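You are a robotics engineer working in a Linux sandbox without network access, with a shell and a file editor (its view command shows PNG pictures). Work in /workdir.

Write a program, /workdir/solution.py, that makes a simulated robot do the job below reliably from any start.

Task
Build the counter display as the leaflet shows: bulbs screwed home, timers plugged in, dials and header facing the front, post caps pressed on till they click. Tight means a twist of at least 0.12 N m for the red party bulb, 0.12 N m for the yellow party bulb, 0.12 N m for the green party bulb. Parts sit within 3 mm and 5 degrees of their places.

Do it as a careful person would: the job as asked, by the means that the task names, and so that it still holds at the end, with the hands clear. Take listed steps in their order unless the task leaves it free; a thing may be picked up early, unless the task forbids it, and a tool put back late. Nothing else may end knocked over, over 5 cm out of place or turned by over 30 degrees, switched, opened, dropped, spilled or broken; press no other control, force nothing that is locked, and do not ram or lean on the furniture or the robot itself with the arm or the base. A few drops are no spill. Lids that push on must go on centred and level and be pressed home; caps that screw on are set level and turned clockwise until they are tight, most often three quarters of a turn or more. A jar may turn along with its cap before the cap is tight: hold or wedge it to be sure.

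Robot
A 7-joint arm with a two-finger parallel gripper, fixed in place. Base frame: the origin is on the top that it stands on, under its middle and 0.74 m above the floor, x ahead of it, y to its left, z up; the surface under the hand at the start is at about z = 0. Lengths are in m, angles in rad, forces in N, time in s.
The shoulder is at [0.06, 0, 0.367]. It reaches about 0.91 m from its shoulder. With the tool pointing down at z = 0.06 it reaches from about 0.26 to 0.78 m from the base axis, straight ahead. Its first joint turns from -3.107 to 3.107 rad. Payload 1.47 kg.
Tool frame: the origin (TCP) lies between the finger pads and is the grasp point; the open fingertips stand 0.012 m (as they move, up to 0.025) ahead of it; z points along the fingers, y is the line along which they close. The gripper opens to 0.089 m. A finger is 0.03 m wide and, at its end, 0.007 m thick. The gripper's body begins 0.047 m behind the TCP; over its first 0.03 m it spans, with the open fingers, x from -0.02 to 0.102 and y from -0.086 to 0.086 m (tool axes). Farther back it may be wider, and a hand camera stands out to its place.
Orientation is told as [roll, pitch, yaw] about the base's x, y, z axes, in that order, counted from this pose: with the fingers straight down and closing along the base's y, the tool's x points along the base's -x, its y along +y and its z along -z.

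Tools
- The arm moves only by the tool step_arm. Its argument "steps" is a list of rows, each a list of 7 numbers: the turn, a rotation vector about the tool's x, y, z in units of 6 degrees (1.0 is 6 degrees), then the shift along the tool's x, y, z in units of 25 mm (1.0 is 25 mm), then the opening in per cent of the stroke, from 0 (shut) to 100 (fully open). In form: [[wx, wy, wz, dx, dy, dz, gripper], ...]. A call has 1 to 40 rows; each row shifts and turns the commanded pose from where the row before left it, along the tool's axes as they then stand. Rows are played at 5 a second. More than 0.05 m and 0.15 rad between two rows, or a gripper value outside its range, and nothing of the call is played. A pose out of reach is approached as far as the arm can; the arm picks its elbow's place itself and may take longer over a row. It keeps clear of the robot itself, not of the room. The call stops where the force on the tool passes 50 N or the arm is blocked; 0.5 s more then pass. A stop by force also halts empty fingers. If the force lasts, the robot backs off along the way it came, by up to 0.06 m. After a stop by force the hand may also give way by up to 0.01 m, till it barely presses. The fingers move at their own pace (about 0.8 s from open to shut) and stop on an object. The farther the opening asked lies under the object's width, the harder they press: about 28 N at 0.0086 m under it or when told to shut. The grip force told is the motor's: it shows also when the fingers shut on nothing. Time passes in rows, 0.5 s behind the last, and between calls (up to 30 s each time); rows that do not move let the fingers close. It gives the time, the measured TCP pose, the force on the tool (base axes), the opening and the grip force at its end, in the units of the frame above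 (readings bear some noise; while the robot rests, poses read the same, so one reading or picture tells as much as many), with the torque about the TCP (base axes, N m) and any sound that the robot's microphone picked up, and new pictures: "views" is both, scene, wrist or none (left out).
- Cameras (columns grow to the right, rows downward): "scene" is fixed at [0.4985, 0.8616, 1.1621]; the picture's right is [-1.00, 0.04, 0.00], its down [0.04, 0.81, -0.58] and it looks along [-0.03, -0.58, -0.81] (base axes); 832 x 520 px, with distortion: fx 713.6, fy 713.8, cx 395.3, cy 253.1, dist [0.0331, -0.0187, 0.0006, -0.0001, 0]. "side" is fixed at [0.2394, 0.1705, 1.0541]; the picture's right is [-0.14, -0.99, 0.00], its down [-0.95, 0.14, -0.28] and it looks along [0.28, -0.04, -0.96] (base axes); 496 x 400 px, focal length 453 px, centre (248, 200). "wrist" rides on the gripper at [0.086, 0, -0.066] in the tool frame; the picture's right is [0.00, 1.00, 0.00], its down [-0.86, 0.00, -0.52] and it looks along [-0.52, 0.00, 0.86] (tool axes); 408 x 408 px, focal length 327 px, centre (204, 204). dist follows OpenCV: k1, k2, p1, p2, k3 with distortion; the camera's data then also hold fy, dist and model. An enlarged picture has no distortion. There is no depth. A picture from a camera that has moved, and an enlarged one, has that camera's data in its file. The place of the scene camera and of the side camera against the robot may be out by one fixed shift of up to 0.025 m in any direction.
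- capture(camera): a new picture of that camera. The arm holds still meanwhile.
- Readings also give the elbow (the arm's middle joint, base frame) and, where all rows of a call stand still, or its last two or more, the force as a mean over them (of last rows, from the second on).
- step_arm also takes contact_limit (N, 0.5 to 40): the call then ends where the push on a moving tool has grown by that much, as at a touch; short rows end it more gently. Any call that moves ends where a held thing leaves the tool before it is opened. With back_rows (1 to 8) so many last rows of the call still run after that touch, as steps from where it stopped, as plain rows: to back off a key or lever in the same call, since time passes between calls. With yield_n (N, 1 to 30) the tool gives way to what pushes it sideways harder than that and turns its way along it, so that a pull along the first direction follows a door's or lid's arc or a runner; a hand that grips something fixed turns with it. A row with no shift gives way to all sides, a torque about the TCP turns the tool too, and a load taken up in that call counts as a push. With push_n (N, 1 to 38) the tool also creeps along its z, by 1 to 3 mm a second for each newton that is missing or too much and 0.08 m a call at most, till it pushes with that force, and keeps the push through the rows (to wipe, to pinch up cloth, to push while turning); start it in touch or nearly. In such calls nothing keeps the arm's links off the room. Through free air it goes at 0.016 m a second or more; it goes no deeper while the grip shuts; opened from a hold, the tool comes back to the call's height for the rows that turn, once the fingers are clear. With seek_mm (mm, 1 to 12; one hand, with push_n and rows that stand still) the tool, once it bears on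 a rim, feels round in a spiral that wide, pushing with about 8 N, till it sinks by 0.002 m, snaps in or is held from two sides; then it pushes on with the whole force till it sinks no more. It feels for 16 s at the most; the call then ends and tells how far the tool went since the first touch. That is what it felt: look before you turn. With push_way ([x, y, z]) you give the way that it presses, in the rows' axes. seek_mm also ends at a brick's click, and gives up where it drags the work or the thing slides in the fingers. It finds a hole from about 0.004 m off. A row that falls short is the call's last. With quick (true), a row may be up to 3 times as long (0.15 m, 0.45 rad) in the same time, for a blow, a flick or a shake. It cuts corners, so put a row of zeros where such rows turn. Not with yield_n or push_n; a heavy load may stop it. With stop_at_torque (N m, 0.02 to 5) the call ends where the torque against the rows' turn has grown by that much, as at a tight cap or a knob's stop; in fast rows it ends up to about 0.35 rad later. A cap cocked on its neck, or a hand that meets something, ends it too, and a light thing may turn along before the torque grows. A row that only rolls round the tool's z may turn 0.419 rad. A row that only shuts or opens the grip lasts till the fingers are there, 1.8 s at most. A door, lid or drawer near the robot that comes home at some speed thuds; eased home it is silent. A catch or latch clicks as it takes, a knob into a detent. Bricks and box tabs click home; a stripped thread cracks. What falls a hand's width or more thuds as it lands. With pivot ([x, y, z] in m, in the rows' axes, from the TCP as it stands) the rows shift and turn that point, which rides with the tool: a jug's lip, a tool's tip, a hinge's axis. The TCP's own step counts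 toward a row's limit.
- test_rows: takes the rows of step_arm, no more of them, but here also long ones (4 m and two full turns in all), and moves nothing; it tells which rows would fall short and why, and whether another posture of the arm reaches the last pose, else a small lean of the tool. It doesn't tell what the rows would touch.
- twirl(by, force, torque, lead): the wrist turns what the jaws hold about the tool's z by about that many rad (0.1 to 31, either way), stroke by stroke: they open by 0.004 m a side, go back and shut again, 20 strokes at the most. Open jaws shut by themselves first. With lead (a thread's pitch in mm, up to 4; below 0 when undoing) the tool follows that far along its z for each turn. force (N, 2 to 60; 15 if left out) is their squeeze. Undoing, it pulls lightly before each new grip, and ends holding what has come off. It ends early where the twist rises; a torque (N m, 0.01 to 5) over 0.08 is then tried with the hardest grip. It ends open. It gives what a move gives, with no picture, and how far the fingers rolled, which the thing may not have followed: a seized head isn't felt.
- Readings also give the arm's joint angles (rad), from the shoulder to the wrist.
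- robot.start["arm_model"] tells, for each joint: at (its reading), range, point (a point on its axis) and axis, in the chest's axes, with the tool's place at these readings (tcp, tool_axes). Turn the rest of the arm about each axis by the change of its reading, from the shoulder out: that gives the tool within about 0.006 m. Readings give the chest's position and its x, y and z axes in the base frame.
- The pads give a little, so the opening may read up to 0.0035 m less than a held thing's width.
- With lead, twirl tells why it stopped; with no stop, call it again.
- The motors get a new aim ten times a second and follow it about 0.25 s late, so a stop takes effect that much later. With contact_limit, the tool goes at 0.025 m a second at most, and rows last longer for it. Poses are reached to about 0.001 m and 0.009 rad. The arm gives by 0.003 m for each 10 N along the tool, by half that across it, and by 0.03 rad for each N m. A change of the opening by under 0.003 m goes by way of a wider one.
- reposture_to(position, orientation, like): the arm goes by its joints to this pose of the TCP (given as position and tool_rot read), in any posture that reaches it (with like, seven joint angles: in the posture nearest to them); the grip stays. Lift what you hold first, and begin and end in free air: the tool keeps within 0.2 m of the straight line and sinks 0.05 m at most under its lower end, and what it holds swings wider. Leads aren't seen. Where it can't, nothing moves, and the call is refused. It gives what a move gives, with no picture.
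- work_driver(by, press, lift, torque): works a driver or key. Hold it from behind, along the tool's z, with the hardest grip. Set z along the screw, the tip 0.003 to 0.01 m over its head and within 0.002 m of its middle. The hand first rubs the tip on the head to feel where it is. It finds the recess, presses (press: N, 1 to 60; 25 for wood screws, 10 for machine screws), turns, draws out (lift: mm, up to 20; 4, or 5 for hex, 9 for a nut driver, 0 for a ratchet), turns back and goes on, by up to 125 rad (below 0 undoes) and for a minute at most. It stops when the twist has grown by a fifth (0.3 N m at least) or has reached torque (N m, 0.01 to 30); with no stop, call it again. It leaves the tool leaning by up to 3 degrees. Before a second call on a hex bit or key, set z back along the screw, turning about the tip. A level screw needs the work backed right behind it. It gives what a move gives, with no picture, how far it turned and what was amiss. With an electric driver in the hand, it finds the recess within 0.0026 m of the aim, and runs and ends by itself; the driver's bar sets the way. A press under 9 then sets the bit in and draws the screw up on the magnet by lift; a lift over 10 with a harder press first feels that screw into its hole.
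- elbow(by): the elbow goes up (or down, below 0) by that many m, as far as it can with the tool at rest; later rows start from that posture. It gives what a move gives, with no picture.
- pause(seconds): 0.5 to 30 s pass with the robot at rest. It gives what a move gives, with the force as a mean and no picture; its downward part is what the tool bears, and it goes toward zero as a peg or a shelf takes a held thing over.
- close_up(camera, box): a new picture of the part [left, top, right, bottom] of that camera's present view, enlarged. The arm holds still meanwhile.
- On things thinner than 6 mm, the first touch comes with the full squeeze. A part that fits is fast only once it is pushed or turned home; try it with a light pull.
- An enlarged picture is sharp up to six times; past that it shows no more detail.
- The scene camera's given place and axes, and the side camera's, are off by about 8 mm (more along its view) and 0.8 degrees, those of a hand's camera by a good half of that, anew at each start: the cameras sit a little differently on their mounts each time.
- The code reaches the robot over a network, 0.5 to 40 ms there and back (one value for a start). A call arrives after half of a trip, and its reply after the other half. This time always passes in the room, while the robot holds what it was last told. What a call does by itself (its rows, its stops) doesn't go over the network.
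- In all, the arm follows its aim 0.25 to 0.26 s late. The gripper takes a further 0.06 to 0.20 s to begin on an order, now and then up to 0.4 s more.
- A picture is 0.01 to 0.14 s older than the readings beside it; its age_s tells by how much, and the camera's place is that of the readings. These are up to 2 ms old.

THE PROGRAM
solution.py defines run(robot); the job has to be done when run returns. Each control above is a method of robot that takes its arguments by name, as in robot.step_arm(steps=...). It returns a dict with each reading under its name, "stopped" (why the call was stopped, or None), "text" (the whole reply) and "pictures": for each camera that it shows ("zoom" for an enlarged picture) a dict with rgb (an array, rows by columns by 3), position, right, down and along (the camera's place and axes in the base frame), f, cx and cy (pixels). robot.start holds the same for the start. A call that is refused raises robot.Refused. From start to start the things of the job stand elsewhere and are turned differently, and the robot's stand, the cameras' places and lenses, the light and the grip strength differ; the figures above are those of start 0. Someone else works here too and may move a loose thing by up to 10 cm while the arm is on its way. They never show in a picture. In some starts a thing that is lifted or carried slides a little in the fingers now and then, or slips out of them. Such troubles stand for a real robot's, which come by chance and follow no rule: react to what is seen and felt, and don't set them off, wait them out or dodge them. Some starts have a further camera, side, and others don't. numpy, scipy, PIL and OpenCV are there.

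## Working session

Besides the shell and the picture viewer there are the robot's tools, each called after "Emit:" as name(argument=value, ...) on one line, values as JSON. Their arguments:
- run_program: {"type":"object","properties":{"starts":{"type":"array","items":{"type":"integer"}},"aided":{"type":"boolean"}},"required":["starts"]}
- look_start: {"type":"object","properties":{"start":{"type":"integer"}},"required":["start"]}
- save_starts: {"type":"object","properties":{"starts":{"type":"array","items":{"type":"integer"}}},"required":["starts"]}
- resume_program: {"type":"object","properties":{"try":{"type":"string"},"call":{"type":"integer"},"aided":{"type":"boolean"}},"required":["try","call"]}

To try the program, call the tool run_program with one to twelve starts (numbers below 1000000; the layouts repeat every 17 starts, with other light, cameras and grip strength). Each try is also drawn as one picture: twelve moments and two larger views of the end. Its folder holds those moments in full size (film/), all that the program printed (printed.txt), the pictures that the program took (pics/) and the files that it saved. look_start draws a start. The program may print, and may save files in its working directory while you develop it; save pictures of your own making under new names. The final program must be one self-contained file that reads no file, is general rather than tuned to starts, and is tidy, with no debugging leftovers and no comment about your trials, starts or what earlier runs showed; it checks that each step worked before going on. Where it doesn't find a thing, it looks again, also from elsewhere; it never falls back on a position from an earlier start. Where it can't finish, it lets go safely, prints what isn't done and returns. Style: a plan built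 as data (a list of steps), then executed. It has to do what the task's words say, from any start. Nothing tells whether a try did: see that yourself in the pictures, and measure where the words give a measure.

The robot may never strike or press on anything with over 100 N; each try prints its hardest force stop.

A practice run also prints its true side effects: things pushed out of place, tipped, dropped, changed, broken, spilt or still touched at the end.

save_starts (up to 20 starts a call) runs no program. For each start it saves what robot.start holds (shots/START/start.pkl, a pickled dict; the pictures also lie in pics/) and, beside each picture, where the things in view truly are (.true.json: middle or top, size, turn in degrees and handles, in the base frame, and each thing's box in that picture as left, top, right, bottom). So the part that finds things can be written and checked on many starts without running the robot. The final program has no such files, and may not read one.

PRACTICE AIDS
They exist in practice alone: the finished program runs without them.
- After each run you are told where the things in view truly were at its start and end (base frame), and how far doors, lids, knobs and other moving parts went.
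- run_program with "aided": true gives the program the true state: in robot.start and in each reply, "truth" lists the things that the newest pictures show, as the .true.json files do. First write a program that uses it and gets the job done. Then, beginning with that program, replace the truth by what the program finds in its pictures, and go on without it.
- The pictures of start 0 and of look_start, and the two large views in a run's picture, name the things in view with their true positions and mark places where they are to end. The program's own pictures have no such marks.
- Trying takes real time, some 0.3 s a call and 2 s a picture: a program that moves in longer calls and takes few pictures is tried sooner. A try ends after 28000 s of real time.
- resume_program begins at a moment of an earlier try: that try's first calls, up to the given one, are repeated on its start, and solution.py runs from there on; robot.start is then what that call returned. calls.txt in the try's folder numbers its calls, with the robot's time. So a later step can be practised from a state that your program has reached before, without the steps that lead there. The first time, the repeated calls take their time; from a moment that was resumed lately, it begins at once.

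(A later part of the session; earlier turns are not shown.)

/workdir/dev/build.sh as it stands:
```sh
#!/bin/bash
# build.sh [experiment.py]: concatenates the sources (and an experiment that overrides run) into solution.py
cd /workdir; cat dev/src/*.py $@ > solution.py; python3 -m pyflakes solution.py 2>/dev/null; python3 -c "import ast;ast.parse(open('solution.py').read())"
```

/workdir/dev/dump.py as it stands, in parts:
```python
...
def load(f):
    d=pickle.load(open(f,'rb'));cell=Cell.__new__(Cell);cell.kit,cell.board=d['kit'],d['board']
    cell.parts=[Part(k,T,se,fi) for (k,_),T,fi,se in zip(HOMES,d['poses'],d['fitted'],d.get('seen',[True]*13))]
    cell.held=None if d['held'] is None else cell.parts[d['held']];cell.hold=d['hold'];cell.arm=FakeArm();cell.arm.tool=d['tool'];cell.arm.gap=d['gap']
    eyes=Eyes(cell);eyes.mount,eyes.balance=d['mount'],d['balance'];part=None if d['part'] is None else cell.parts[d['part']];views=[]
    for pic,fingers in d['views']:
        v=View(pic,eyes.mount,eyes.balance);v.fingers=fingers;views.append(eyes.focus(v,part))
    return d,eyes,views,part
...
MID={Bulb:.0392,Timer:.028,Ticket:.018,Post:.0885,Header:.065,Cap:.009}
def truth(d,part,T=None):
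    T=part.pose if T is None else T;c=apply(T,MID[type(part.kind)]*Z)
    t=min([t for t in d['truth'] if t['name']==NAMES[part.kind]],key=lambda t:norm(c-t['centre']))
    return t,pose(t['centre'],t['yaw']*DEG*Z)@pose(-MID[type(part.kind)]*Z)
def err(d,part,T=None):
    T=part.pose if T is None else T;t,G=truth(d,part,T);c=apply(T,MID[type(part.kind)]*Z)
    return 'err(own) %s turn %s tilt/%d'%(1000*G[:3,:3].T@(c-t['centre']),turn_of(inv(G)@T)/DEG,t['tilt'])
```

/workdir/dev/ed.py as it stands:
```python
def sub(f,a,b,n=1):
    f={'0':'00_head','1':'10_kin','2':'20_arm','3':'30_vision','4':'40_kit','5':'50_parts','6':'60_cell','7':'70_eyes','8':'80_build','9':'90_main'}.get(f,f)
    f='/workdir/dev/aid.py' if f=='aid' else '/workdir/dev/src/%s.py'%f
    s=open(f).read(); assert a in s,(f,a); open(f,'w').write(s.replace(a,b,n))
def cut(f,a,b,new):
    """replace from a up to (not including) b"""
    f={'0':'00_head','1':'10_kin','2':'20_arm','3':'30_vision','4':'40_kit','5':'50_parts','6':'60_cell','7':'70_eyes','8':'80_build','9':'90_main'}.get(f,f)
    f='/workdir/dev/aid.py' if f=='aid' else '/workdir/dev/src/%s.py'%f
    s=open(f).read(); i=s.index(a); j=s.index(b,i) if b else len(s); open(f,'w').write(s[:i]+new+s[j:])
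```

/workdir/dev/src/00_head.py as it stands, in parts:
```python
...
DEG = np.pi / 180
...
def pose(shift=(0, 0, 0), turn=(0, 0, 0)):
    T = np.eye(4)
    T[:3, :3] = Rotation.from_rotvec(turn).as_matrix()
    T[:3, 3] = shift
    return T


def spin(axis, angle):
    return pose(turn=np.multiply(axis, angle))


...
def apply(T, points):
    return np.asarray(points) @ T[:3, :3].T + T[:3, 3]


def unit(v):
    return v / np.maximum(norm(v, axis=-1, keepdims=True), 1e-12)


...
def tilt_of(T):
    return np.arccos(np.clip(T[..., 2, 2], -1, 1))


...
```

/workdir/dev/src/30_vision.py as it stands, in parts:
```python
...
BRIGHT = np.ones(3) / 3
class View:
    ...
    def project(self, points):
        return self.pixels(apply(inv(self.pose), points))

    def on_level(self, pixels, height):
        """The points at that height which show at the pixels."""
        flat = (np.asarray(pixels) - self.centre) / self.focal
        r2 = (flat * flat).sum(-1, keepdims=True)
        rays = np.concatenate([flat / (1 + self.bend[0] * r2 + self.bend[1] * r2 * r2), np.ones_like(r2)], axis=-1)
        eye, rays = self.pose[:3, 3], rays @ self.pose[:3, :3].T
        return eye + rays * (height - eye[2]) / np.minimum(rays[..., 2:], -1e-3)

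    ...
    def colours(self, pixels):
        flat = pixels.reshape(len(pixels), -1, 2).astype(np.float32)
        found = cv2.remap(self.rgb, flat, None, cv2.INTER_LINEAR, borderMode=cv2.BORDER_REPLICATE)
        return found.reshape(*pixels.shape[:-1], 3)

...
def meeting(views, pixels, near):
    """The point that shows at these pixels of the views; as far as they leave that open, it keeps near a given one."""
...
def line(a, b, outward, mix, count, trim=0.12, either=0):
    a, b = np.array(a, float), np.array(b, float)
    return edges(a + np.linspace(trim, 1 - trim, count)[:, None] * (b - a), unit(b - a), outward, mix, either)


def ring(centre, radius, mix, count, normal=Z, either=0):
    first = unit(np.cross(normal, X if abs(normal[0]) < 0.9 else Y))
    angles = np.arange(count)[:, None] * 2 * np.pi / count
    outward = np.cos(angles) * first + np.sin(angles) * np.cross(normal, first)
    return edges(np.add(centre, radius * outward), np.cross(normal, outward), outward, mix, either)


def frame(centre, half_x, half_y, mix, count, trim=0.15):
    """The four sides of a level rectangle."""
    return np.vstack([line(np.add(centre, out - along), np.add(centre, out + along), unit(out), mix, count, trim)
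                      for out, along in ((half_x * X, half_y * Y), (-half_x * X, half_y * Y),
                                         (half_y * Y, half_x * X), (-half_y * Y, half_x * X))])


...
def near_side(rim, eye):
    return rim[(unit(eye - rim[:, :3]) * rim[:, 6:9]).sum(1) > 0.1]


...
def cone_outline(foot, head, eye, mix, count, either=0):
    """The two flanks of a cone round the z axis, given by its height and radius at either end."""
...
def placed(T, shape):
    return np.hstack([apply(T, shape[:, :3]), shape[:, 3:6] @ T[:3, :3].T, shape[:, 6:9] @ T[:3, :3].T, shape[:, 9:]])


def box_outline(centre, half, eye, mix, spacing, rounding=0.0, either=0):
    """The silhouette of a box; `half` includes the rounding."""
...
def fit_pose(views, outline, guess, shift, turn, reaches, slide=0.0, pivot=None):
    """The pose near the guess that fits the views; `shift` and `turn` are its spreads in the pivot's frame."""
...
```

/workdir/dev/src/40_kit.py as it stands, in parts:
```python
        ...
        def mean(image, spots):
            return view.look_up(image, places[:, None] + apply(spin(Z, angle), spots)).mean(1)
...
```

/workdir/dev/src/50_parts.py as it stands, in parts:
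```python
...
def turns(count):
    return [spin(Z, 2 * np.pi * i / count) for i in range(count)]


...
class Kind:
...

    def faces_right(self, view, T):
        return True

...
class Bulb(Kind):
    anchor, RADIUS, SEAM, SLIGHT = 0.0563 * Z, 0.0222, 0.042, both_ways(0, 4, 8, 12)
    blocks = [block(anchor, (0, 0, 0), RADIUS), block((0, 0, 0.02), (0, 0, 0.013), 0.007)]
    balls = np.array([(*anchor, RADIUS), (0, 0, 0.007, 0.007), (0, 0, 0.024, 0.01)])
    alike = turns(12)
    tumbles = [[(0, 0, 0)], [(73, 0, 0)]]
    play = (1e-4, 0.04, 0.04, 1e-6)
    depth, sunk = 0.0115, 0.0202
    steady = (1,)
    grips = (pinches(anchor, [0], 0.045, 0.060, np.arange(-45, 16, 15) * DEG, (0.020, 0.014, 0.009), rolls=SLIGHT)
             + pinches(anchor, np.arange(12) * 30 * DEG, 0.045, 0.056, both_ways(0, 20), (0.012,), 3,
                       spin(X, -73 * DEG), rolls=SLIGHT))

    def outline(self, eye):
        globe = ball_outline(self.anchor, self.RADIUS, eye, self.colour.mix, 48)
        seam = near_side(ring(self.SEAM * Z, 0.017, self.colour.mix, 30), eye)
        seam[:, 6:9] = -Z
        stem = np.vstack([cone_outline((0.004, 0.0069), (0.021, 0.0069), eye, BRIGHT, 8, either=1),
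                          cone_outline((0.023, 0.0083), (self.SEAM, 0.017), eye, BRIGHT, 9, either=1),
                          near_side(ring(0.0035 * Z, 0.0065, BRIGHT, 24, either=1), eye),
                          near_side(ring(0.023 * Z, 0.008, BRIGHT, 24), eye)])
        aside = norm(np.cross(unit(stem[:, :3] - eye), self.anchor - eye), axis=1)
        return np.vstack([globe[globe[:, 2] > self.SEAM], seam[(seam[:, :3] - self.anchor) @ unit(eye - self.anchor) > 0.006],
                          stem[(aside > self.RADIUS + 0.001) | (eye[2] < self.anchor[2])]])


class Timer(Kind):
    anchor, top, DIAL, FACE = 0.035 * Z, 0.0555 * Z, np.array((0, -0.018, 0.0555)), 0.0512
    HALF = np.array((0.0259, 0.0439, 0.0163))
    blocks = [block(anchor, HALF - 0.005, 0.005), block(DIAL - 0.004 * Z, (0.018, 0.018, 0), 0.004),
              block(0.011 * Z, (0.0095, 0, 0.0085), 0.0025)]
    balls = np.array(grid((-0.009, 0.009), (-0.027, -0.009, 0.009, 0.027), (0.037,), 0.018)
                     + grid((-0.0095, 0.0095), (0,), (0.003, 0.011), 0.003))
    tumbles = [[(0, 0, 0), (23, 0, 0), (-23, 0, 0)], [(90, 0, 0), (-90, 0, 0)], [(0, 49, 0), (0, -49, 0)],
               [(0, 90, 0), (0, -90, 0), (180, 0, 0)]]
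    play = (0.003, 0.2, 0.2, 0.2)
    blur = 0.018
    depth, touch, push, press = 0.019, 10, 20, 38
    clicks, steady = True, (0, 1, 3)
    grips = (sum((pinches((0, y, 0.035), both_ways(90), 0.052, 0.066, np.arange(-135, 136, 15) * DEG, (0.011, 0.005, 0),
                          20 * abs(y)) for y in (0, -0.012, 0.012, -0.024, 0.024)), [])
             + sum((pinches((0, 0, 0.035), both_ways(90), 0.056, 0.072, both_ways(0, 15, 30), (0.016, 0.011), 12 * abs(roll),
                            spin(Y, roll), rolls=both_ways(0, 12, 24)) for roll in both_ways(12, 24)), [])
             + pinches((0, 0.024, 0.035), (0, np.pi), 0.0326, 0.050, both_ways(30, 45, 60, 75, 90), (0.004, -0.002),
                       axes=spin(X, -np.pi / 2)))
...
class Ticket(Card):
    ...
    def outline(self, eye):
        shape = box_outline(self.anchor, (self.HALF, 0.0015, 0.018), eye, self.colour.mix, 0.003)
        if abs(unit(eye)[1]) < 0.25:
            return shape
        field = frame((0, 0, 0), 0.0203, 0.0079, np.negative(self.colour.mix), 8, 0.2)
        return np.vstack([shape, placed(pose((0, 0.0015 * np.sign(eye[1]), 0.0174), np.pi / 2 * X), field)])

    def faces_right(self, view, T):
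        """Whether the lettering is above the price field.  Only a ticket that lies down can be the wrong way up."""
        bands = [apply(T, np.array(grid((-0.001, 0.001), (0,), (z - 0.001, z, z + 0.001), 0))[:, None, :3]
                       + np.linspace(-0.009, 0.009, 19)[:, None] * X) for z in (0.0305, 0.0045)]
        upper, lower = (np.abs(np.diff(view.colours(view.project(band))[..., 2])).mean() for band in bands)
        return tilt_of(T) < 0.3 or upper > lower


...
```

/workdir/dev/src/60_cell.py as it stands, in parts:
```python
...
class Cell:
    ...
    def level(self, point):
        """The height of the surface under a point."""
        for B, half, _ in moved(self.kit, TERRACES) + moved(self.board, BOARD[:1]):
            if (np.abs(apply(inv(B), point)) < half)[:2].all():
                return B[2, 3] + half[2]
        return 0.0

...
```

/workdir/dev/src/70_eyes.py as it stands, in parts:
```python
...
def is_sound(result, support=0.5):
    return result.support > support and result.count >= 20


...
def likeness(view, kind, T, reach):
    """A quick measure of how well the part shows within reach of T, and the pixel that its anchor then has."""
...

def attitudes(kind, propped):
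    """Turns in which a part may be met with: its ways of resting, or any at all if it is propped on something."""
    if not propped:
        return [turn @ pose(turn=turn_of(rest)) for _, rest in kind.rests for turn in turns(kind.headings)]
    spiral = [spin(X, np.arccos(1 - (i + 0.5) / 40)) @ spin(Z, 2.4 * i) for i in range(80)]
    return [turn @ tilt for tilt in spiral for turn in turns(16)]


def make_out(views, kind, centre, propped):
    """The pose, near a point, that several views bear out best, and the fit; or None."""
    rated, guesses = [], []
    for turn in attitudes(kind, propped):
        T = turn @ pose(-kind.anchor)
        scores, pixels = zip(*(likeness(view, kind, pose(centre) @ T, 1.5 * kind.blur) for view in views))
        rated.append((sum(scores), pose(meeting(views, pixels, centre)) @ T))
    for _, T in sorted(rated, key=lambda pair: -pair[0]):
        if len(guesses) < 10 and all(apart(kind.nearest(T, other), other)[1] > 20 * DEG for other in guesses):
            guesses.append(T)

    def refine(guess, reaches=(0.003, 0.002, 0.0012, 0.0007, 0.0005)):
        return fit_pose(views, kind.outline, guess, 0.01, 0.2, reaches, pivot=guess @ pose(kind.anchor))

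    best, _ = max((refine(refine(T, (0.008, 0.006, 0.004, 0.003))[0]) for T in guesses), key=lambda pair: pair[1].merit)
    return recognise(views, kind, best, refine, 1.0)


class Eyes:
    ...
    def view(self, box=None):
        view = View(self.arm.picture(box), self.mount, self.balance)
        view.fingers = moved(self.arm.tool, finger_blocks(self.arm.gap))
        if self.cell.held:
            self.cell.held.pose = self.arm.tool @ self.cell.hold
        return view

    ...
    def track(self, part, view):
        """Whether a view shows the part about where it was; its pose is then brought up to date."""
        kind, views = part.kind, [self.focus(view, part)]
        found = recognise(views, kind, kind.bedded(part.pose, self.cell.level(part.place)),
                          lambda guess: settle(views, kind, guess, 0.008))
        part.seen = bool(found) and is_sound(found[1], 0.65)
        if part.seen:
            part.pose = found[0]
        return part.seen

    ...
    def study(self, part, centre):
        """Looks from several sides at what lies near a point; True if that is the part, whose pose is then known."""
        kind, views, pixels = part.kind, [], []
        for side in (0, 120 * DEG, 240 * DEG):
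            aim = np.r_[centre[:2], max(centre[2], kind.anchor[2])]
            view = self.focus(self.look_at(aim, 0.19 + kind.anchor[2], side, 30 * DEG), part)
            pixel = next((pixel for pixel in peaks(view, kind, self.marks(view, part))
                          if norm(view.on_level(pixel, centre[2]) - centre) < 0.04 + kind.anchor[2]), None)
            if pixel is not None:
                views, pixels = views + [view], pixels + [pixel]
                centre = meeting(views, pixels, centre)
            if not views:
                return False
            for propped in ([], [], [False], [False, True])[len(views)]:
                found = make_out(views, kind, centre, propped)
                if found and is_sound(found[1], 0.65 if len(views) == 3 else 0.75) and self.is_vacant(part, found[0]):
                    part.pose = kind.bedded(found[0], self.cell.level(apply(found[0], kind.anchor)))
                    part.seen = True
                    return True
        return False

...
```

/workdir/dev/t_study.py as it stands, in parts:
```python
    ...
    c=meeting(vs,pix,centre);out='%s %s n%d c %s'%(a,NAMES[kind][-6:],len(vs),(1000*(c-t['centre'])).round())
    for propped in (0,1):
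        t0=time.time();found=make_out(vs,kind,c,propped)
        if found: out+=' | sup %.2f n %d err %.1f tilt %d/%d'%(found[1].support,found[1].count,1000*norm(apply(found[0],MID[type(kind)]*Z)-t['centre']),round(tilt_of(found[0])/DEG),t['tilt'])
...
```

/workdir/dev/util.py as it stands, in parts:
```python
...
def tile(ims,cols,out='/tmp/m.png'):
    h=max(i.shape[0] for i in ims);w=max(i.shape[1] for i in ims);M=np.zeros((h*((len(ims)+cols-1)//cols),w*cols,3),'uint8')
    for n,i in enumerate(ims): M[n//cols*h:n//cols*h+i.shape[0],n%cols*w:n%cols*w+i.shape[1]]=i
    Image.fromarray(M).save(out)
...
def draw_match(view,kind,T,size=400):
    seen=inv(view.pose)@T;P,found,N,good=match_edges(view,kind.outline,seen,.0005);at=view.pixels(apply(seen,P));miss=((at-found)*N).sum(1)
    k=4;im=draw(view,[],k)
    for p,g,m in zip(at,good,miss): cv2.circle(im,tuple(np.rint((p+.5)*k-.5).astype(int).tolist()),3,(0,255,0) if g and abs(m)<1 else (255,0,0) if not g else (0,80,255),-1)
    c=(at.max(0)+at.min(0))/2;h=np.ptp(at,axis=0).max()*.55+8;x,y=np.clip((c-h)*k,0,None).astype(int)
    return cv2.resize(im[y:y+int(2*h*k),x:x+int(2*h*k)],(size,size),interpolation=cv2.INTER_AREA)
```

```bash
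cd /workdir/dev; cat > /tmp/e.py <<'EOF'
import sys; sys.path.insert(0,'/workdir/dev')
from ed import *
cut('5','''        seam = near_side(ring(self.SEAM''','''        aside = norm''','''        seam = near_side(ring(self.SEAM * Z, 0.017, self.colour.mix, 30), eye)
        ends = near_side(np.vstack([ring(0.0035 * Z, 0.0065, BRIGHT, 16, either=1), ring(0.023 * Z, 0.008, BRIGHT, 16, either=1)]), eye)
        seam[:, 6:9] = ends[:, 6:9] = -Z
        stem = np.vstack([cone_outline((0.004, 0.0069), (0.021, 0.0069), eye, BRIGHT, 8, either=1),
                          cone_outline((0.023, 0.0083), (self.SEAM, 0.017), eye, BRIGHT, 9, either=1), ends])
''')
sub('5','''    play = (0.003, 0.2, 0.2, 0.2)
''','''    lookalike = turns(1) + [pose(0.035 * Z, np.pi * axis) @ pose(-0.035 * Z) for axis in (X, Y, Z)]
    play = (0.003, 0.2, 0.2, 0.2)
''')
cut('5','''        shape = box_outline(self.anchor, (self.HALF, 0.0015, 0.018), eye, self.colour.mix, 0.003)''','''    def faces_right''','''        if abs(unit(eye)[1]) < 0.25:
            return box_outline(self.anchor, (self.HALF, 0.0015, 0.018), eye, self.colour.mix, 0.003)
        face = np.vstack([frame((0, 0, 0), self.HALF, 0.018, self.colour.mix, 14, 0.06),
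                          frame((0, -0.0006, 0), 0.0203, 0.0079, np.negative(self.colour.mix), 8, 0.2)])
        return placed(pose(self.anchor + 0.0015 * np.sign(eye[1]) * Y, np.pi / 2 * X), face)

''')
cut('7','def attitudes','    for _, T in sorted(rated','''def attitudes(kind, centre, level):
    """Poses in which a part may be met with round a point: resting on a level, or without one, turned any way."""
    if level is not None:
        return [pose((*centre[:2], level)) @ turn @ rest for _, rest in kind.rests for turn in turns(kind.headings)]
    spiral = [spin(X, np.arccos(1 - (i + 0.5) / 40)) @ spin(Z, 2.4 * i) for i in range(80)]
    return [pose(centre) @ turn @ tilt @ pose(-kind.anchor) for tilt in spiral for turn in turns(16)]


def make_out(views, kind, centre, level):
    """The pose, near a point, that several views bear out best, and the fit; or None."""
    rated, guesses = [], []
    for T in attitudes(kind, centre, level):
        scores, pixels = zip(*(likeness(view, kind, T, 1.5 * kind.blur) for view in views))
        anchor = apply(T, kind.anchor)
        places = [view.on_level(pixel, anchor[2]) for view, pixel in zip(views, pixels)]
        place = meeting(views, pixels, centre) if level is None else np.mean(places, axis=0)
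        rated.append((sum(scores), pose(place - anchor) @ T))
''')
sub('7','''            for propped in ([], [], [False], [False, True])[len(views)]:
                found = make_out(views, kind, centre, propped)''','''            for level in [self.cell.level(centre)] * (len(views) > 1) + [None] * (len(views) > 2):
                found = make_out(views, kind, centre, level)''')
EOF
python3 /tmp/e.py; sed -i 's/for propped in (0,1):/for level in (eyes.cell.level(c),None):/; s/make_out(vs,kind,c,propped)/make_out(vs,kind,c,level)/' t_study.py; bash build.sh; (S=.7 python3 t_study.py 22:0:203:207 22:2:206:210 22:2:82 22:2:41 22:3:37 22:14:194 22:14:216 > /tmp/a.txt &  S=.7 python3 t_study.py  22:6:124 22:14:41 22:7:197 22:7:60 20:2:435 20:14:234 > /tmp/b.txt; wait); cat /tmp/a.txt /tmp/b.txt
```

```text
22:0:203:207  timer n3 c [  6.  -7. -47.] | none 14s | sup 0.62 n 182 err 0.7 tilt 90/90 53s
22:2:206:210  timer n3 c [20. 19.  2.] | sup 0.52 n 159 err 13.9 tilt 48/132 13s | sup 0.90 n 189 err 0.8 tilt 132/132 67s
22:2:82 y bulb n2 c [ 2. 18. 10.] | sup 0.66 n 109 err 1.1 tilt 73/73 3s | sup 0.77 n 97 err 7.1 tilt 52/73 30s
22:2:41 y bulb n2 c [ 2. 18.  9.] | sup 0.64 n 108 err 1.0 tilt 73/73 4s | sup 0.63 n 108 err 1.0 tilt 72/73 50s
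22:3:37 ticket n2 c [-0. -0.  2.] | sup 0.76 n 133 err 1.3 tilt 2/0 4s
22:14:194 st cap n2 c [-0.  1.  3.] | sup 0.90 n 90 err 2.0 tilt 179/180 3s
22:14:216 st cap n2 c [-0. -1.  4.] | sup 0.93 n 85 err 1.3 tilt 89/90 4s
22:6:124 st cap n2 c [-4.  0.  1.] | sup 0.80 n 74 err 1.2 tilt 92/90 4s
22:14:41 d post n2 c [ -9.  11. -40.] | sup 0.92 n 183 err 1.0 tilt 0/0 11s
22:7:197 ticket n2 c [-4. -2. -1.] | sup 0.99 n 175 err 0.4 tilt 90/90 3s
22:7:60 ticket n2 c [-0. -1.  1.] | none 3s | none 22s
20:2:435  timer n2 c [ -2.   5. -34.] | sup 0.77 n 138 err 0.3 tilt 90/90 11s
20:14:234  timer n2 c [ -5.   5. -37.] | sup 0.89 n 161 err 1.1 tilt 89/90 9s
```

```bash
cd /workdir/dev; cat > t_true.py <<'EOF'
"""edge match of the pose found (or near truth) in all views of study dumps"""
from dump import *
ims=[]
for a in sys.argv[1:]:
    r,s,*ns=a.split(':');views=[]
    for n in ns:
        f=sorted(glob.glob('/workdir/runs/%03d_start%s/d%04d_study*.pkl'%(int(r),s,int(n))))[0];d,eyes,vs,part=load(f);views+=vs
    views=views[:3];kind=part.kind;t,G=truth(d,part);print(t['name'],t['centre'],t['tilt'],t['yaw'])
    c=np.array(t['centre']);best=None
    for T in attitudes(kind,c,0):
        if abs(tilt_of(T)/DEG-t['tilt'])>8: continue
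        T=pose(c-apply(T,MID[type(kind)]*Z))@T
        s=sum(likeness(v,kind,T,.002)[0] for v in views)
        if best is None or s>best[0]: best=(s,T)
    fits=[fit_pose(views,kind.outline,best[1]@L,.01,.2,(.004,.003,.002,.0012,.0007,.0005),pivot=best[1]@L@pose(kind.anchor)) for L in kind.lookalike]
    T,res=max(fits,key=lambda p:p[1].merit);print(res.support,res.count,err(d,part,T),[kind.faces_right(v,T) for v in views])
    ims+=[draw_match(v,kind,T) for v in views]
tile(ims,4)
EOF
python3 t_true.py 22:2:82 22:7:60 22:0:203:207
```

```text
green party bulb [0.282, -0.146, 0.026] 73 -168.0
0.6585365853658537 108 err(own) [ 0.36  0.49 -0.92] turn [72.53 -4.68 -8.17] tilt/73 [True, True]
red price ticket [0.302, -0.053, 0.053] 17 -102.0Traceback (most recent call last):
  File "/workdir/dev/t_true.py", line 15, in <module>
    fits=[fit_pose(views,kind.outline,best[1]@L,.01,.2,(.004,.003,.002,.0012,.0007,.0005),pivot=best[1]@L@pose(kind.anchor)) for L in kind.lookalike]
                                      ~~~~^^^
TypeError: 'NoneType' object is not subscriptable
```

View /tmp/m.png

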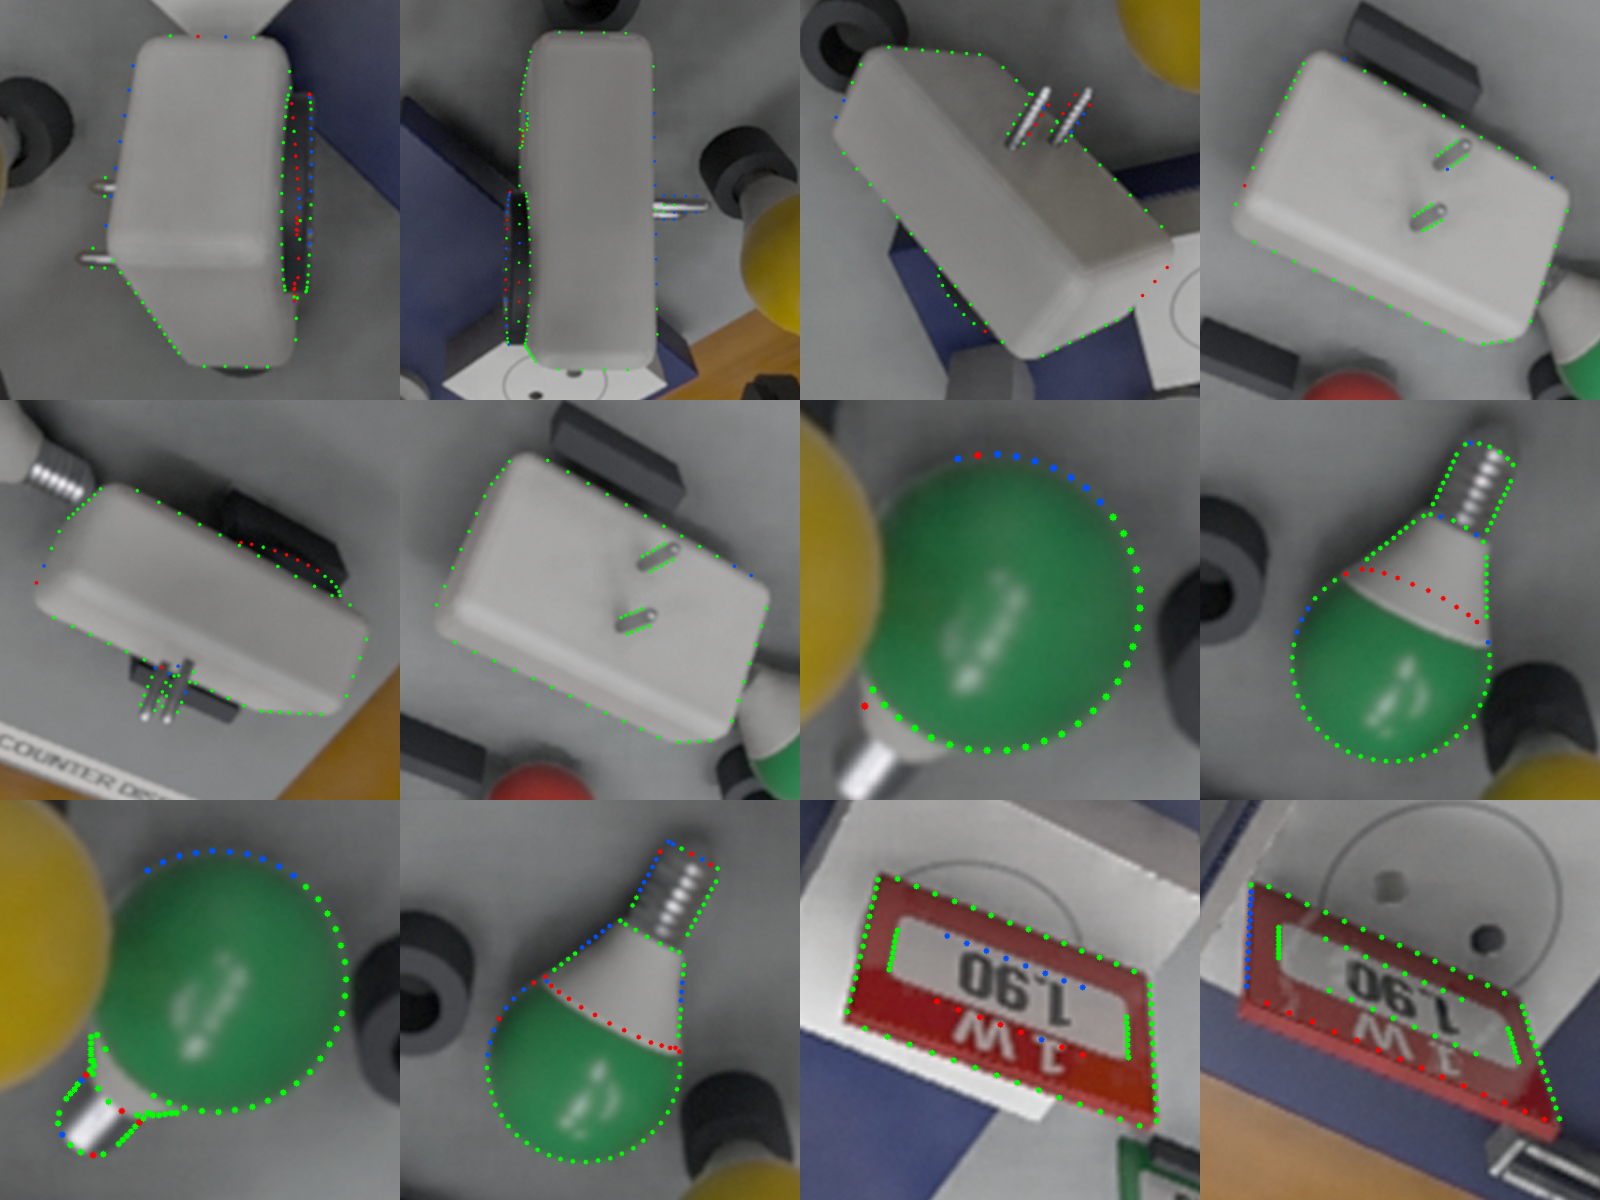

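```bash
cd /workdir/dev; cat > t_prof.py <<'EOF'
from dump import *
ims=[]
for a in sys.argv[1:]:
    r,s,n=a.split(':')
    f=sorted(glob.glob('/workdir/runs/%03d_start%s/d%04d_study*.pkl'%(int(r),s,int(n))))[0];d,eyes,views,part=load(f)
    kind=part.kind;t,G=truth(d,part);c=np.array(t['centre']);best=None
    for T in attitudes(kind,c,0):
        if abs(tilt_of(T)/DEG-t['tilt'])>8: continue
        T=pose(c-apply(T,MID[type(kind)]*Z))@T
        s=sum(likeness(v,kind,T,.002)[0] for v in views)
        if best is None or s>best[0]: best=(s,T)
    T,res=fit_pose(views,kind.outline,best[1],.01,.2,(.004,.003,.002,.0012,.0007,.0005),pivot=best[1]@pose(kind.anchor))
    print(res.support,err(d,part,T))
    # rectified picture of the axial plane facing the camera
    for v in views:
        e=apply(inv(T),v.pose[:3,3]);side=unit(np.cross(Z,e));print(unit(e-kind.anchor))
        zz,xx=np.meshgrid(np.arange(.085,-.006,-.0001),np.arange(-.03,.03,.0001),indexing='ij')
        P=xx[...,None]*side+zz[...,None]*Z
        im=v.colours(v.project(apply(T,P)));im=(255*(im.clip(0,255)/255)**.7).astype('uint8').copy()
        for z in np.arange(0,.085,.005): cv2.line(im,(0,int((.085-z)*1e4)),(600,int((.085-z)*1e4)),(255,255,0) if round(z*1000)%10==0 else (0,0,0),1)
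        for x in np.arange(0,601,50): cv2.line(im,(int(x),0),(int(x),910),(0,0,0),1)
        if abs(unit(e-kind.anchor)[2])<.6: ims.append(im)
tile(ims,len(ims))
EOF
python3 t_prof.py 22:2:82 22:2:41; ls /workdir/runs/020*/d*study*[012].pkl /workdir/runs/022*/d*study*[012].pkl
```

```text
0.6585365853658537 err(own) [ 0.36  0.49 -0.92] turn [72.53 -4.68 -8.17] tilt/73
[0.23 0.67 0.71]
[-0.27  0.94 -0.2 ]
0.6352941176470588 err(own) [ 0.19  0.8  -0.6 ] turn [72.28 -7.   -9.91] tilt/73
[0.28 0.67 0.69]
[-0.26  0.94 -0.2 ]
/workdir/runs/020_start13/d0015_study0.pkl
/workdir/runs/020_start13/d0027_study12.pkl
/workdir/runs/020_start13/d0429_study10.pkl
/workdir/runs/020_start14/d0017_study11.pkl
/workdir/runs/020_start2/d0016_study12.pkl
/workdir/runs/022_start0/d0030_study2.pkl
/workdir/runs/022_start14/d0015_study0.pkl
/workdir/runs/022_start14/d0020_study11.pkl
/workdir/runs/022_start14/d0157_study11.pkl
/workdir/runs/022_start14/d0194_study12.pkl
/workdir/runs/022_start14/d0216_study12.pkl
/workdir/runs/022_start2/d0016_study12.pkl
/workdir/runs/022_start2/d0041_study2.pkl
/workdir/runs/022_start2/d0048_study2.pkl
/workdir/runs/022_start2/d0059_study2.pkl
/workdir/runs/022_start2/d0066_study2.pkl
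/workdir/runs/022_start2/d0082_study2.pkl
/workdir/runs/022_start2/d0139_study2.pkl
/workdir/runs/022_start6/d0017_study12.pkl
/workdir/runs/022_start6/d0124_study12.pkl
/workdir/runs/022_start6/d0211_study12.pkl
/workdir/runs/022_start6/d0256_study12.pkl
/workdir/runs/022_start6/d0271_study12.pkl
/workdir/runs/022_start6/d0293_study12.pkl
/workdir/runs/022_start6/d0338_study12.pkl
/workdir/runs/022_start6/d0380_study12.pkl
/workdir/runs/022_start6/d0427_study12.pkl
/workdir/runs/022_start6/d0490_study11.pkl
```

View /tmp/m.png

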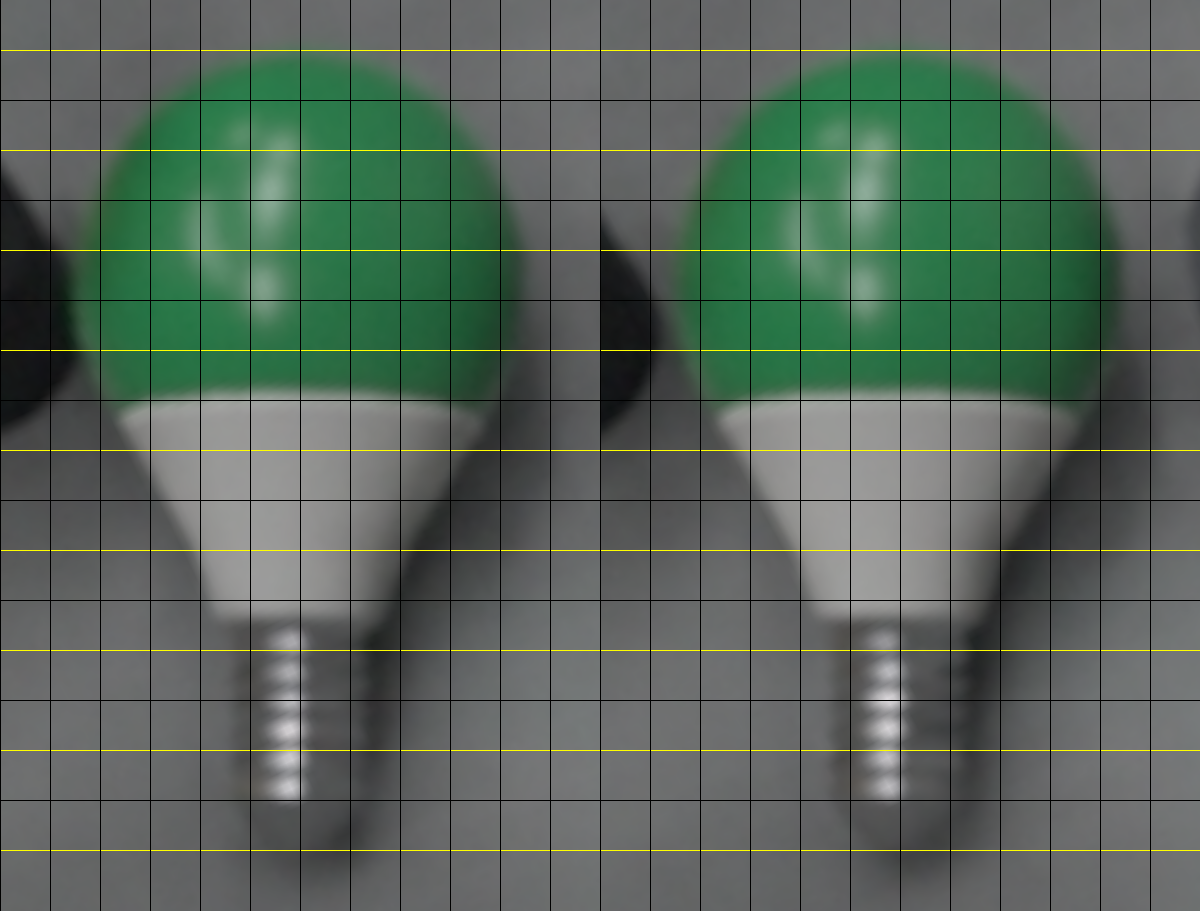

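```bash
cd /workdir/dev; cat > /tmp/e.py <<'EOF'
import sys; sys.path.insert(0,'/workdir/dev')
from ed import *
cut('5','''        seam = near_side(ring(self.SEAM''','''        aside = norm''','''        seam = near_side(ring(self.SEAM * Z, 0.018, self.colour.mix, 30), eye)
        collar = near_side(ring(0.0228 * Z, 0.008, BRIGHT, 20), eye)
        seam[:, 6:9] = collar[:, 6:9] = -Z
        stem = np.vstack([cone_outline((0.005, 0.0068), (0.021, 0.0068), eye, BRIGHT, 6, either=1),
                          cone_outline((0.0228, 0.0079), (self.SEAM, 0.0179), eye, BRIGHT, 9, either=1), collar])
''')
sub('5','0.0222, 0.042,','0.0222, 0.0426,')
EOF
python3 /tmp/e.py; bash build.sh; sed -i 's/>8: continue/>20: continue/' t_true.py;  python3 t_true.py 22:2:82 22:2:41 22:7:60 22:0:203:207
```

```text
green party bulb [0.282, -0.146, 0.026] 73 -168.0
0.7916666666666666 114 err(own) [ 0.46  0.48 -0.53] turn [73.72 -4.88 -8.18] tilt/73 [True, True]
green party bulb [0.284, -0.147, 0.026] 73 -168.0
0.7682119205298014 116 err(own) [ 0.26  0.73 -0.28] turn [73.38 -7.26 -9.97] tilt/73 [True, True]
red price ticket [0.302, -0.053, 0.053] 17 -102.0
0.8478260869565217 117 err(own) [ 1.19 -0.44 -0.62] turn [163.96   0.58  -0.5 ] tilt/17 [np.True_, np.False_]
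dial timer [0.314, -0.089, 0.058] 90 -91.0
0.36577181208053694 109 err(own) [ 1.84 -0.46  0.31] turn [-71.63 -65.61 -63.4 ] tilt/90 [True, True, True]
```

View /tmp/m.png

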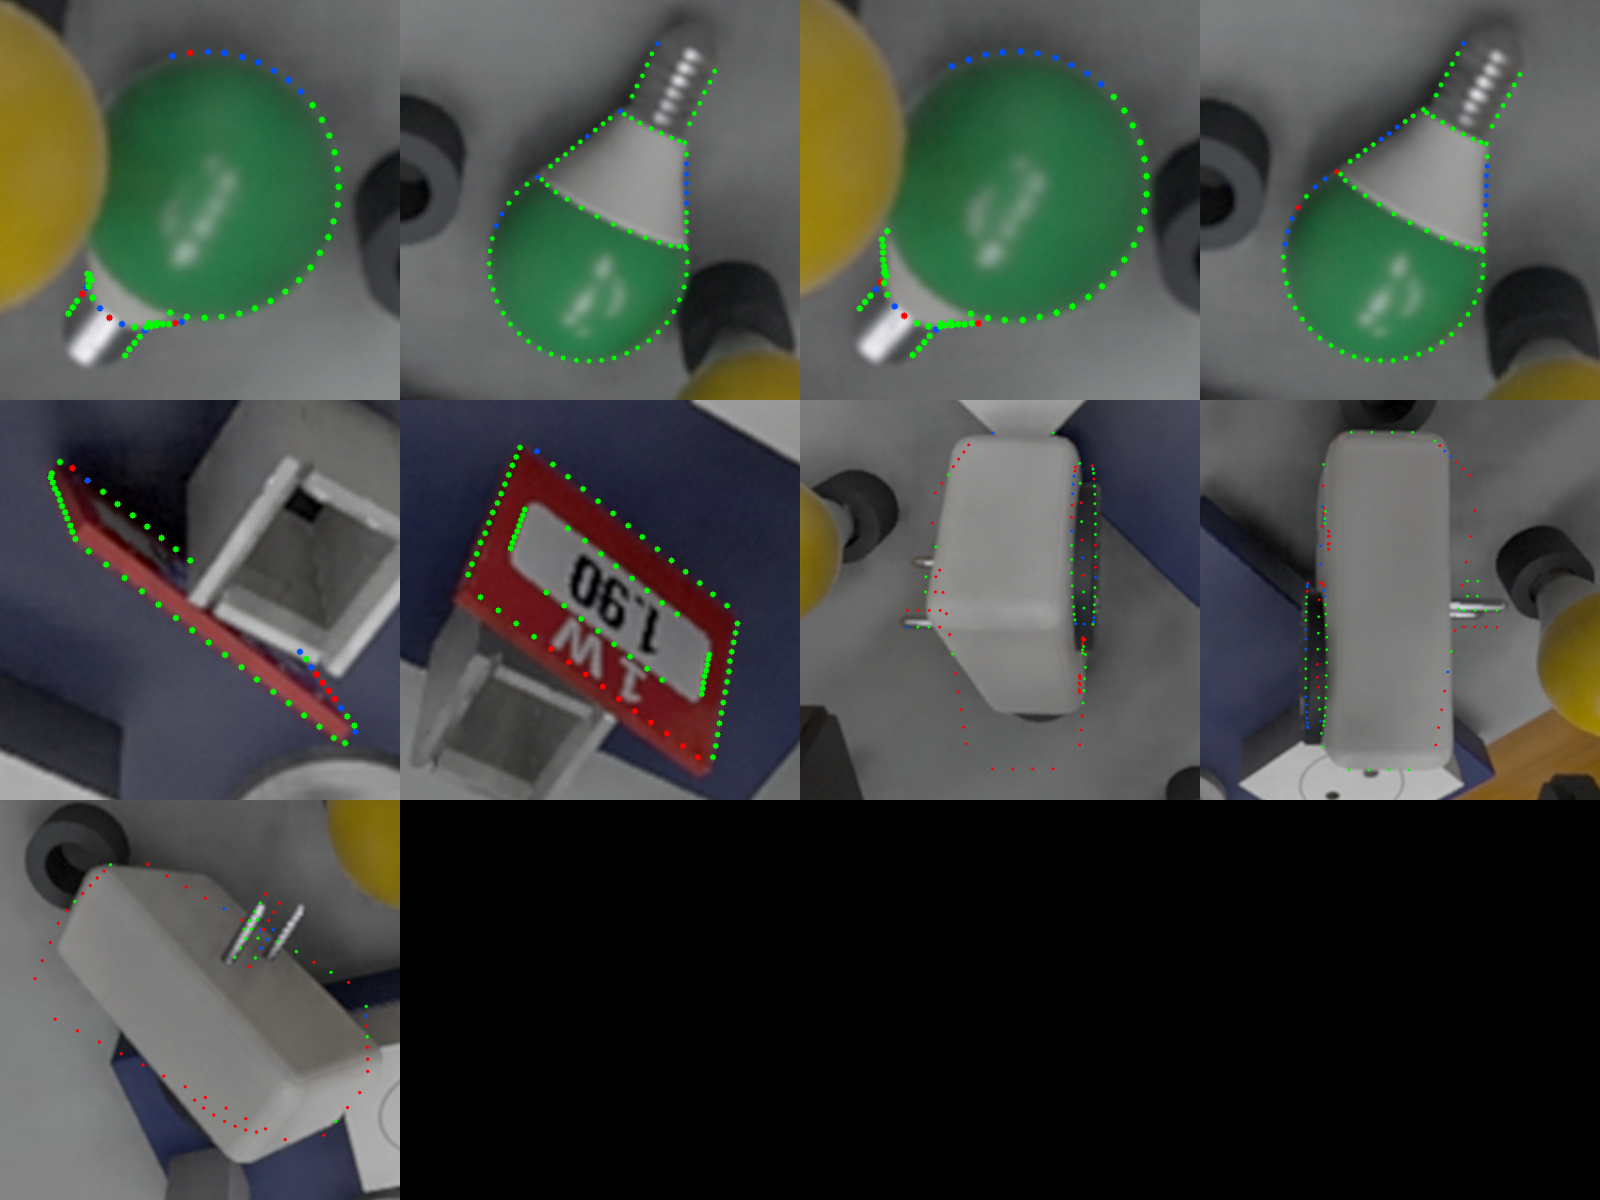

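```bash
cd /workdir/dev; cat > /tmp/e.py <<'EOF'
import sys; sys.path.insert(0,'/workdir/dev')
from ed import *
cut('5','''        if abs(unit(eye)[1]) < 0.25:
            return box_outline(self.anchor, (self.HALF''','''    def faces_right''','''        shape = box_outline(self.anchor, (self.HALF, 0.0015, 0.018), eye, self.colour.mix, 0.003)
        facing = unit(eye - self.anchor)[1]
        if abs(facing) < 0.25:
            return shape
        field = frame((0, 0, 0), 0.0203, 0.0079, np.negative(self.colour.mix), 8, 0.2)
        return np.vstack([shape[(shape[:, 1] * facing > 0) | (abs(facing) < 0.8)],
                          placed(pose((0, 0.0015 * np.sign(facing), 0.0174), np.pi / 2 * X), field)])

''')
sub('5','''        return tilt_of(T) < 0.3 or upper > lower''','''        return tilt_of(T) < 0.3 or abs(unit(view.pose[:3, 3] - T[:3, 3]) @ T[:3, 1]) < 0.4 or upper > lower''')
sub('7','is_sound(found[1], 0.65)\n','is_sound(found[1], 0.65 if tilt_of(found[0]) < 0.3 else 0.55)\n')
sub('7','0.65 if len(views) == 3 else 0.75','0.75 if level is not None else 0.55')
EOF
python3 /tmp/e.py; bash build.sh; (S=.7 python3 t_study.py 22:2:82 22:2:41 22:3:37 22:7:197 22:7:60 )
```

```text
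22:2:82 y bulb n2 c [ 2. 18. 10.] | sup 0.79 n 114 err 0.8 tilt 74/73 4s
22:2:41 y bulb n2 c [ 2. 18.  9.] | sup 0.77 n 116 err 0.8 tilt 74/73 4s
22:3:37 ticket n2 c [-0. -0.  2.] | sup 0.82 n 147 err 0.4 tilt 1/0 6s
22:7:197 ticket n2 c [-4. -2. -1.] | sup 0.97 n 118 err 0.5 tilt 91/90 11s
22:7:60 ticket n2 c [-0. -1.  1.] | sup 0.89 n 124 err 0.8 tilt 16/17 3s
```

```bash
cd /workdir; grep -h -E "~slide|left the|~heard.*thud|~moved" runs/020_start*/printed.txt runs/019_start*/printed.txt runs/018_start*/printed.txt 2>/dev/null | sed 's/  */ /g' | cut -c1-190 | grep -v -E "moved.*tilt 0 tcp" | head -70; grep -h "left the tool" runs/*/printed.txt | cut -c1-220 | head
```

```text
 ~moved 405 step_arm t=862 header board [-393. 90. 74.] -> [-396. 90. 114.] yaw 0.0 0.0 tilt 5 tcp [-392. 15. 170.]
 ~moved 406 step_arm t=868 header board [-396. 90. 114.] -> [-395. 91. 162.] yaw 0.0 0.0 tilt 5 tcp [-391. 15. 218.]
 ~moved 407 reposture_to t=871 header board [-395. 91. 162.] -> [ 69. 66. 368.] yaw 0.0 -90.0 tilt 4 tcp [-11. 65. 418.]
 ~moved 408 step_arm t=872 header board [ 69. 66. 368.] -> [ 71. 65. 319.] yaw -90.0 -89.0 tilt 4 tcp [ -9. 64. 369.]
 ~moved 410 step_arm t=874 header board [ 71. 65. 319.] -> [ 71. 65. 300.] yaw -90.0 -90.0 tilt 4 tcp [ -9. 65. 351.]
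 ~moved 411 step_arm t=876 header board [ 71. 65. 300.] -> [ 72. 67. 285.] yaw -90.0 -90.0 tilt 4 tcp [ -8. 66. 335.]
 ~moved 412 step_arm t=880 header board [ 72. 67. 285.] -> [ 63. 65. 286.] yaw -90.0 -90.0 tilt 4 tcp [-17. 65. 336.]
 ~moved 413 step_arm t=881 header board [ 63. 65. 286.] -> [ 63. 66. 316.] yaw -90.0 -90.0 tilt 4 tcp [-17. 66. 366.]
 ~moved 414 step_arm t=887 header board [ 63. 66. 316.] -> [ 63. 66. 367.] yaw -90.0 -90.0 tilt 4 tcp [-17. 66. 417.]
 ~moved 415 reposture_to t=889 header board [ 63. 66. 367.] -> [-395. 90. 163.] yaw -90.0 0.0 tilt 4 tcp [-391. 15. 220.]
 ~moved 416 step_arm t=890 header board [-395. 90. 163.] -> [-394. 91. 114.] yaw 0.0 0.0 tilt 5 tcp [-390. 15. 170.]
 ~moved 417 step_arm t=892 header board [-394. 91. 114.] -> [-394. 90. 102.] yaw 0.0 0.0 tilt 5 tcp [-390. 14. 158.]
 ~moved 420 step_arm t=895 header board [-391. 90. 102.] -> [-397. 91. 74.] yaw 0.0 0.0 tilt 2 tcp [-384. -1. 210.]
 ~moved 447 step_arm t=965 post cap [-310. -44. 18.] -> [-316. -44. 23.] yaw -90.0 -90.0 tilt 35 tcp [-313. -43. 59.]
 ~moved 220 reposture_to t=456 dial timer [361. 15. 40.] -> [299. 43. 37.] yaw -90.0 -100.0 tilt 71 tcp [361. 14. 117.]
 ~moved 221 capture t=456 dial timer [299. 43. 37.] -> [293. 45. 36.] yaw -100.0 -101.0 tilt 85 tcp [361. 14. 117.]
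 ~moved 222 reposture_to t=474 dial timer [293. 45. 36.] -> [291. 45. 35.] yaw -101.0 113.0 tilt 90 tcp [387. -58. 160.]
 ~heard 379 reposture_to thud
 ~stopped 379 reposture_to the held thing left the tool; the commanded pose is now the measured one
 ~moved 379 reposture_to t=862 yellow price ticket [-246. 183. 167.] -> [-112. 112. 11.] yaw -90.0 -91.0 tilt 90 tcp [ 7. -57. 165.]
slot in the yellow ticket: the part has left the fingers
 ~slide 554 reposture_to green price ticket [-0.7 -0.7 3.3] tilt 14
 ~moved 569 step_arm t=1264 green price ticket [-246. 47. 36.] -> [-247. 31. 17.] yaw -89.0 -90.0 tilt 111 tcp [-246. 34. 65.]
 ~stopped 211 reposture_to the held thing left the tool; the commanded pose is now the measured one
 ~moved 211 reposture_to t=457 dial timer [375. 140. 40.] -> [205. 119. 35.] yaw -45.0 -63.0 tilt 50 tcp [-92. 49. 208.]
plug in the left timer: the part has left the fingers
 ~moved 356 step_arm t=1104 dial timer [210. 122. 49.] -> [214. 123. 35.] yaw -47.0 -60.0 tilt 50 tcp [183. 116. 65.]
 ~moved 418 step_arm t=1191 dial timer [218. 125. 50.] -> [221. 124. 36.] yaw -45.0 -62.0 tilt 47 tcp [192. 118. 66.]
 ~moved 419 step_arm t=1192 dial timer [221. 124. 36.] -> [202. 114. 35.] yaw -62.0 146.0 tilt 90 tcp [149. 107. 99.]
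 ~slide 264 step_arm dial timer [ 3.4 0.2 -1.5] tilt 4
 ~slide 395 reposture_to header board [1. 0. 3.1] tilt 6
 ~slide 450 step_arm post cap [0.5 0.9 2.6] tilt 5
 ~slide 27 reposture_to yellow party bulb [-0.2 -1.7 -1.9] tilt 5
 ~moved 39 step_arm t=99 yellow party bulb [246. -20. 63.] -> [249. -24. 48.] yaw -87.0 -85.0 tilt 11 tcp [246. -21. 82.]
  ~stopped 67 reposture_to the held thing left the tool; the commanded pose is now the measured one
<run_path>.Trouble: the arm was stopped on its way: the held thing left the tool; the commanded pose is now the measured one
  ~stopped 379 reposture_to the held thing left the tool; the commanded pose is now the measured one
  ~stopped 211 reposture_to the held thing left the tool; the commanded pose is now the measured one
  ~stopped 276 step_arm stopped in row 9: the held thing left the tool; the commanded pose is now the measured one
  ~stopped 309 step_arm stopped in row 2: the held thing left the tool; the commanded pose is now the measured one
  ~stopped 310 step_arm stopped in row 1: the held thing left the tool; the commanded pose is now the measured one
slot in the yellow ticket: the arm was stopped on its way: stopped in row 1: the held thing left the tool; the commanded pose is now the measured one
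  ~stopped 147 step_arm stopped in row 2: the held thing left the tool; the commanded pose is now the measured one
  ~stopped 241 step_arm stopped in row 2: the held thing left the tool; the commanded pose is now the measured one
```

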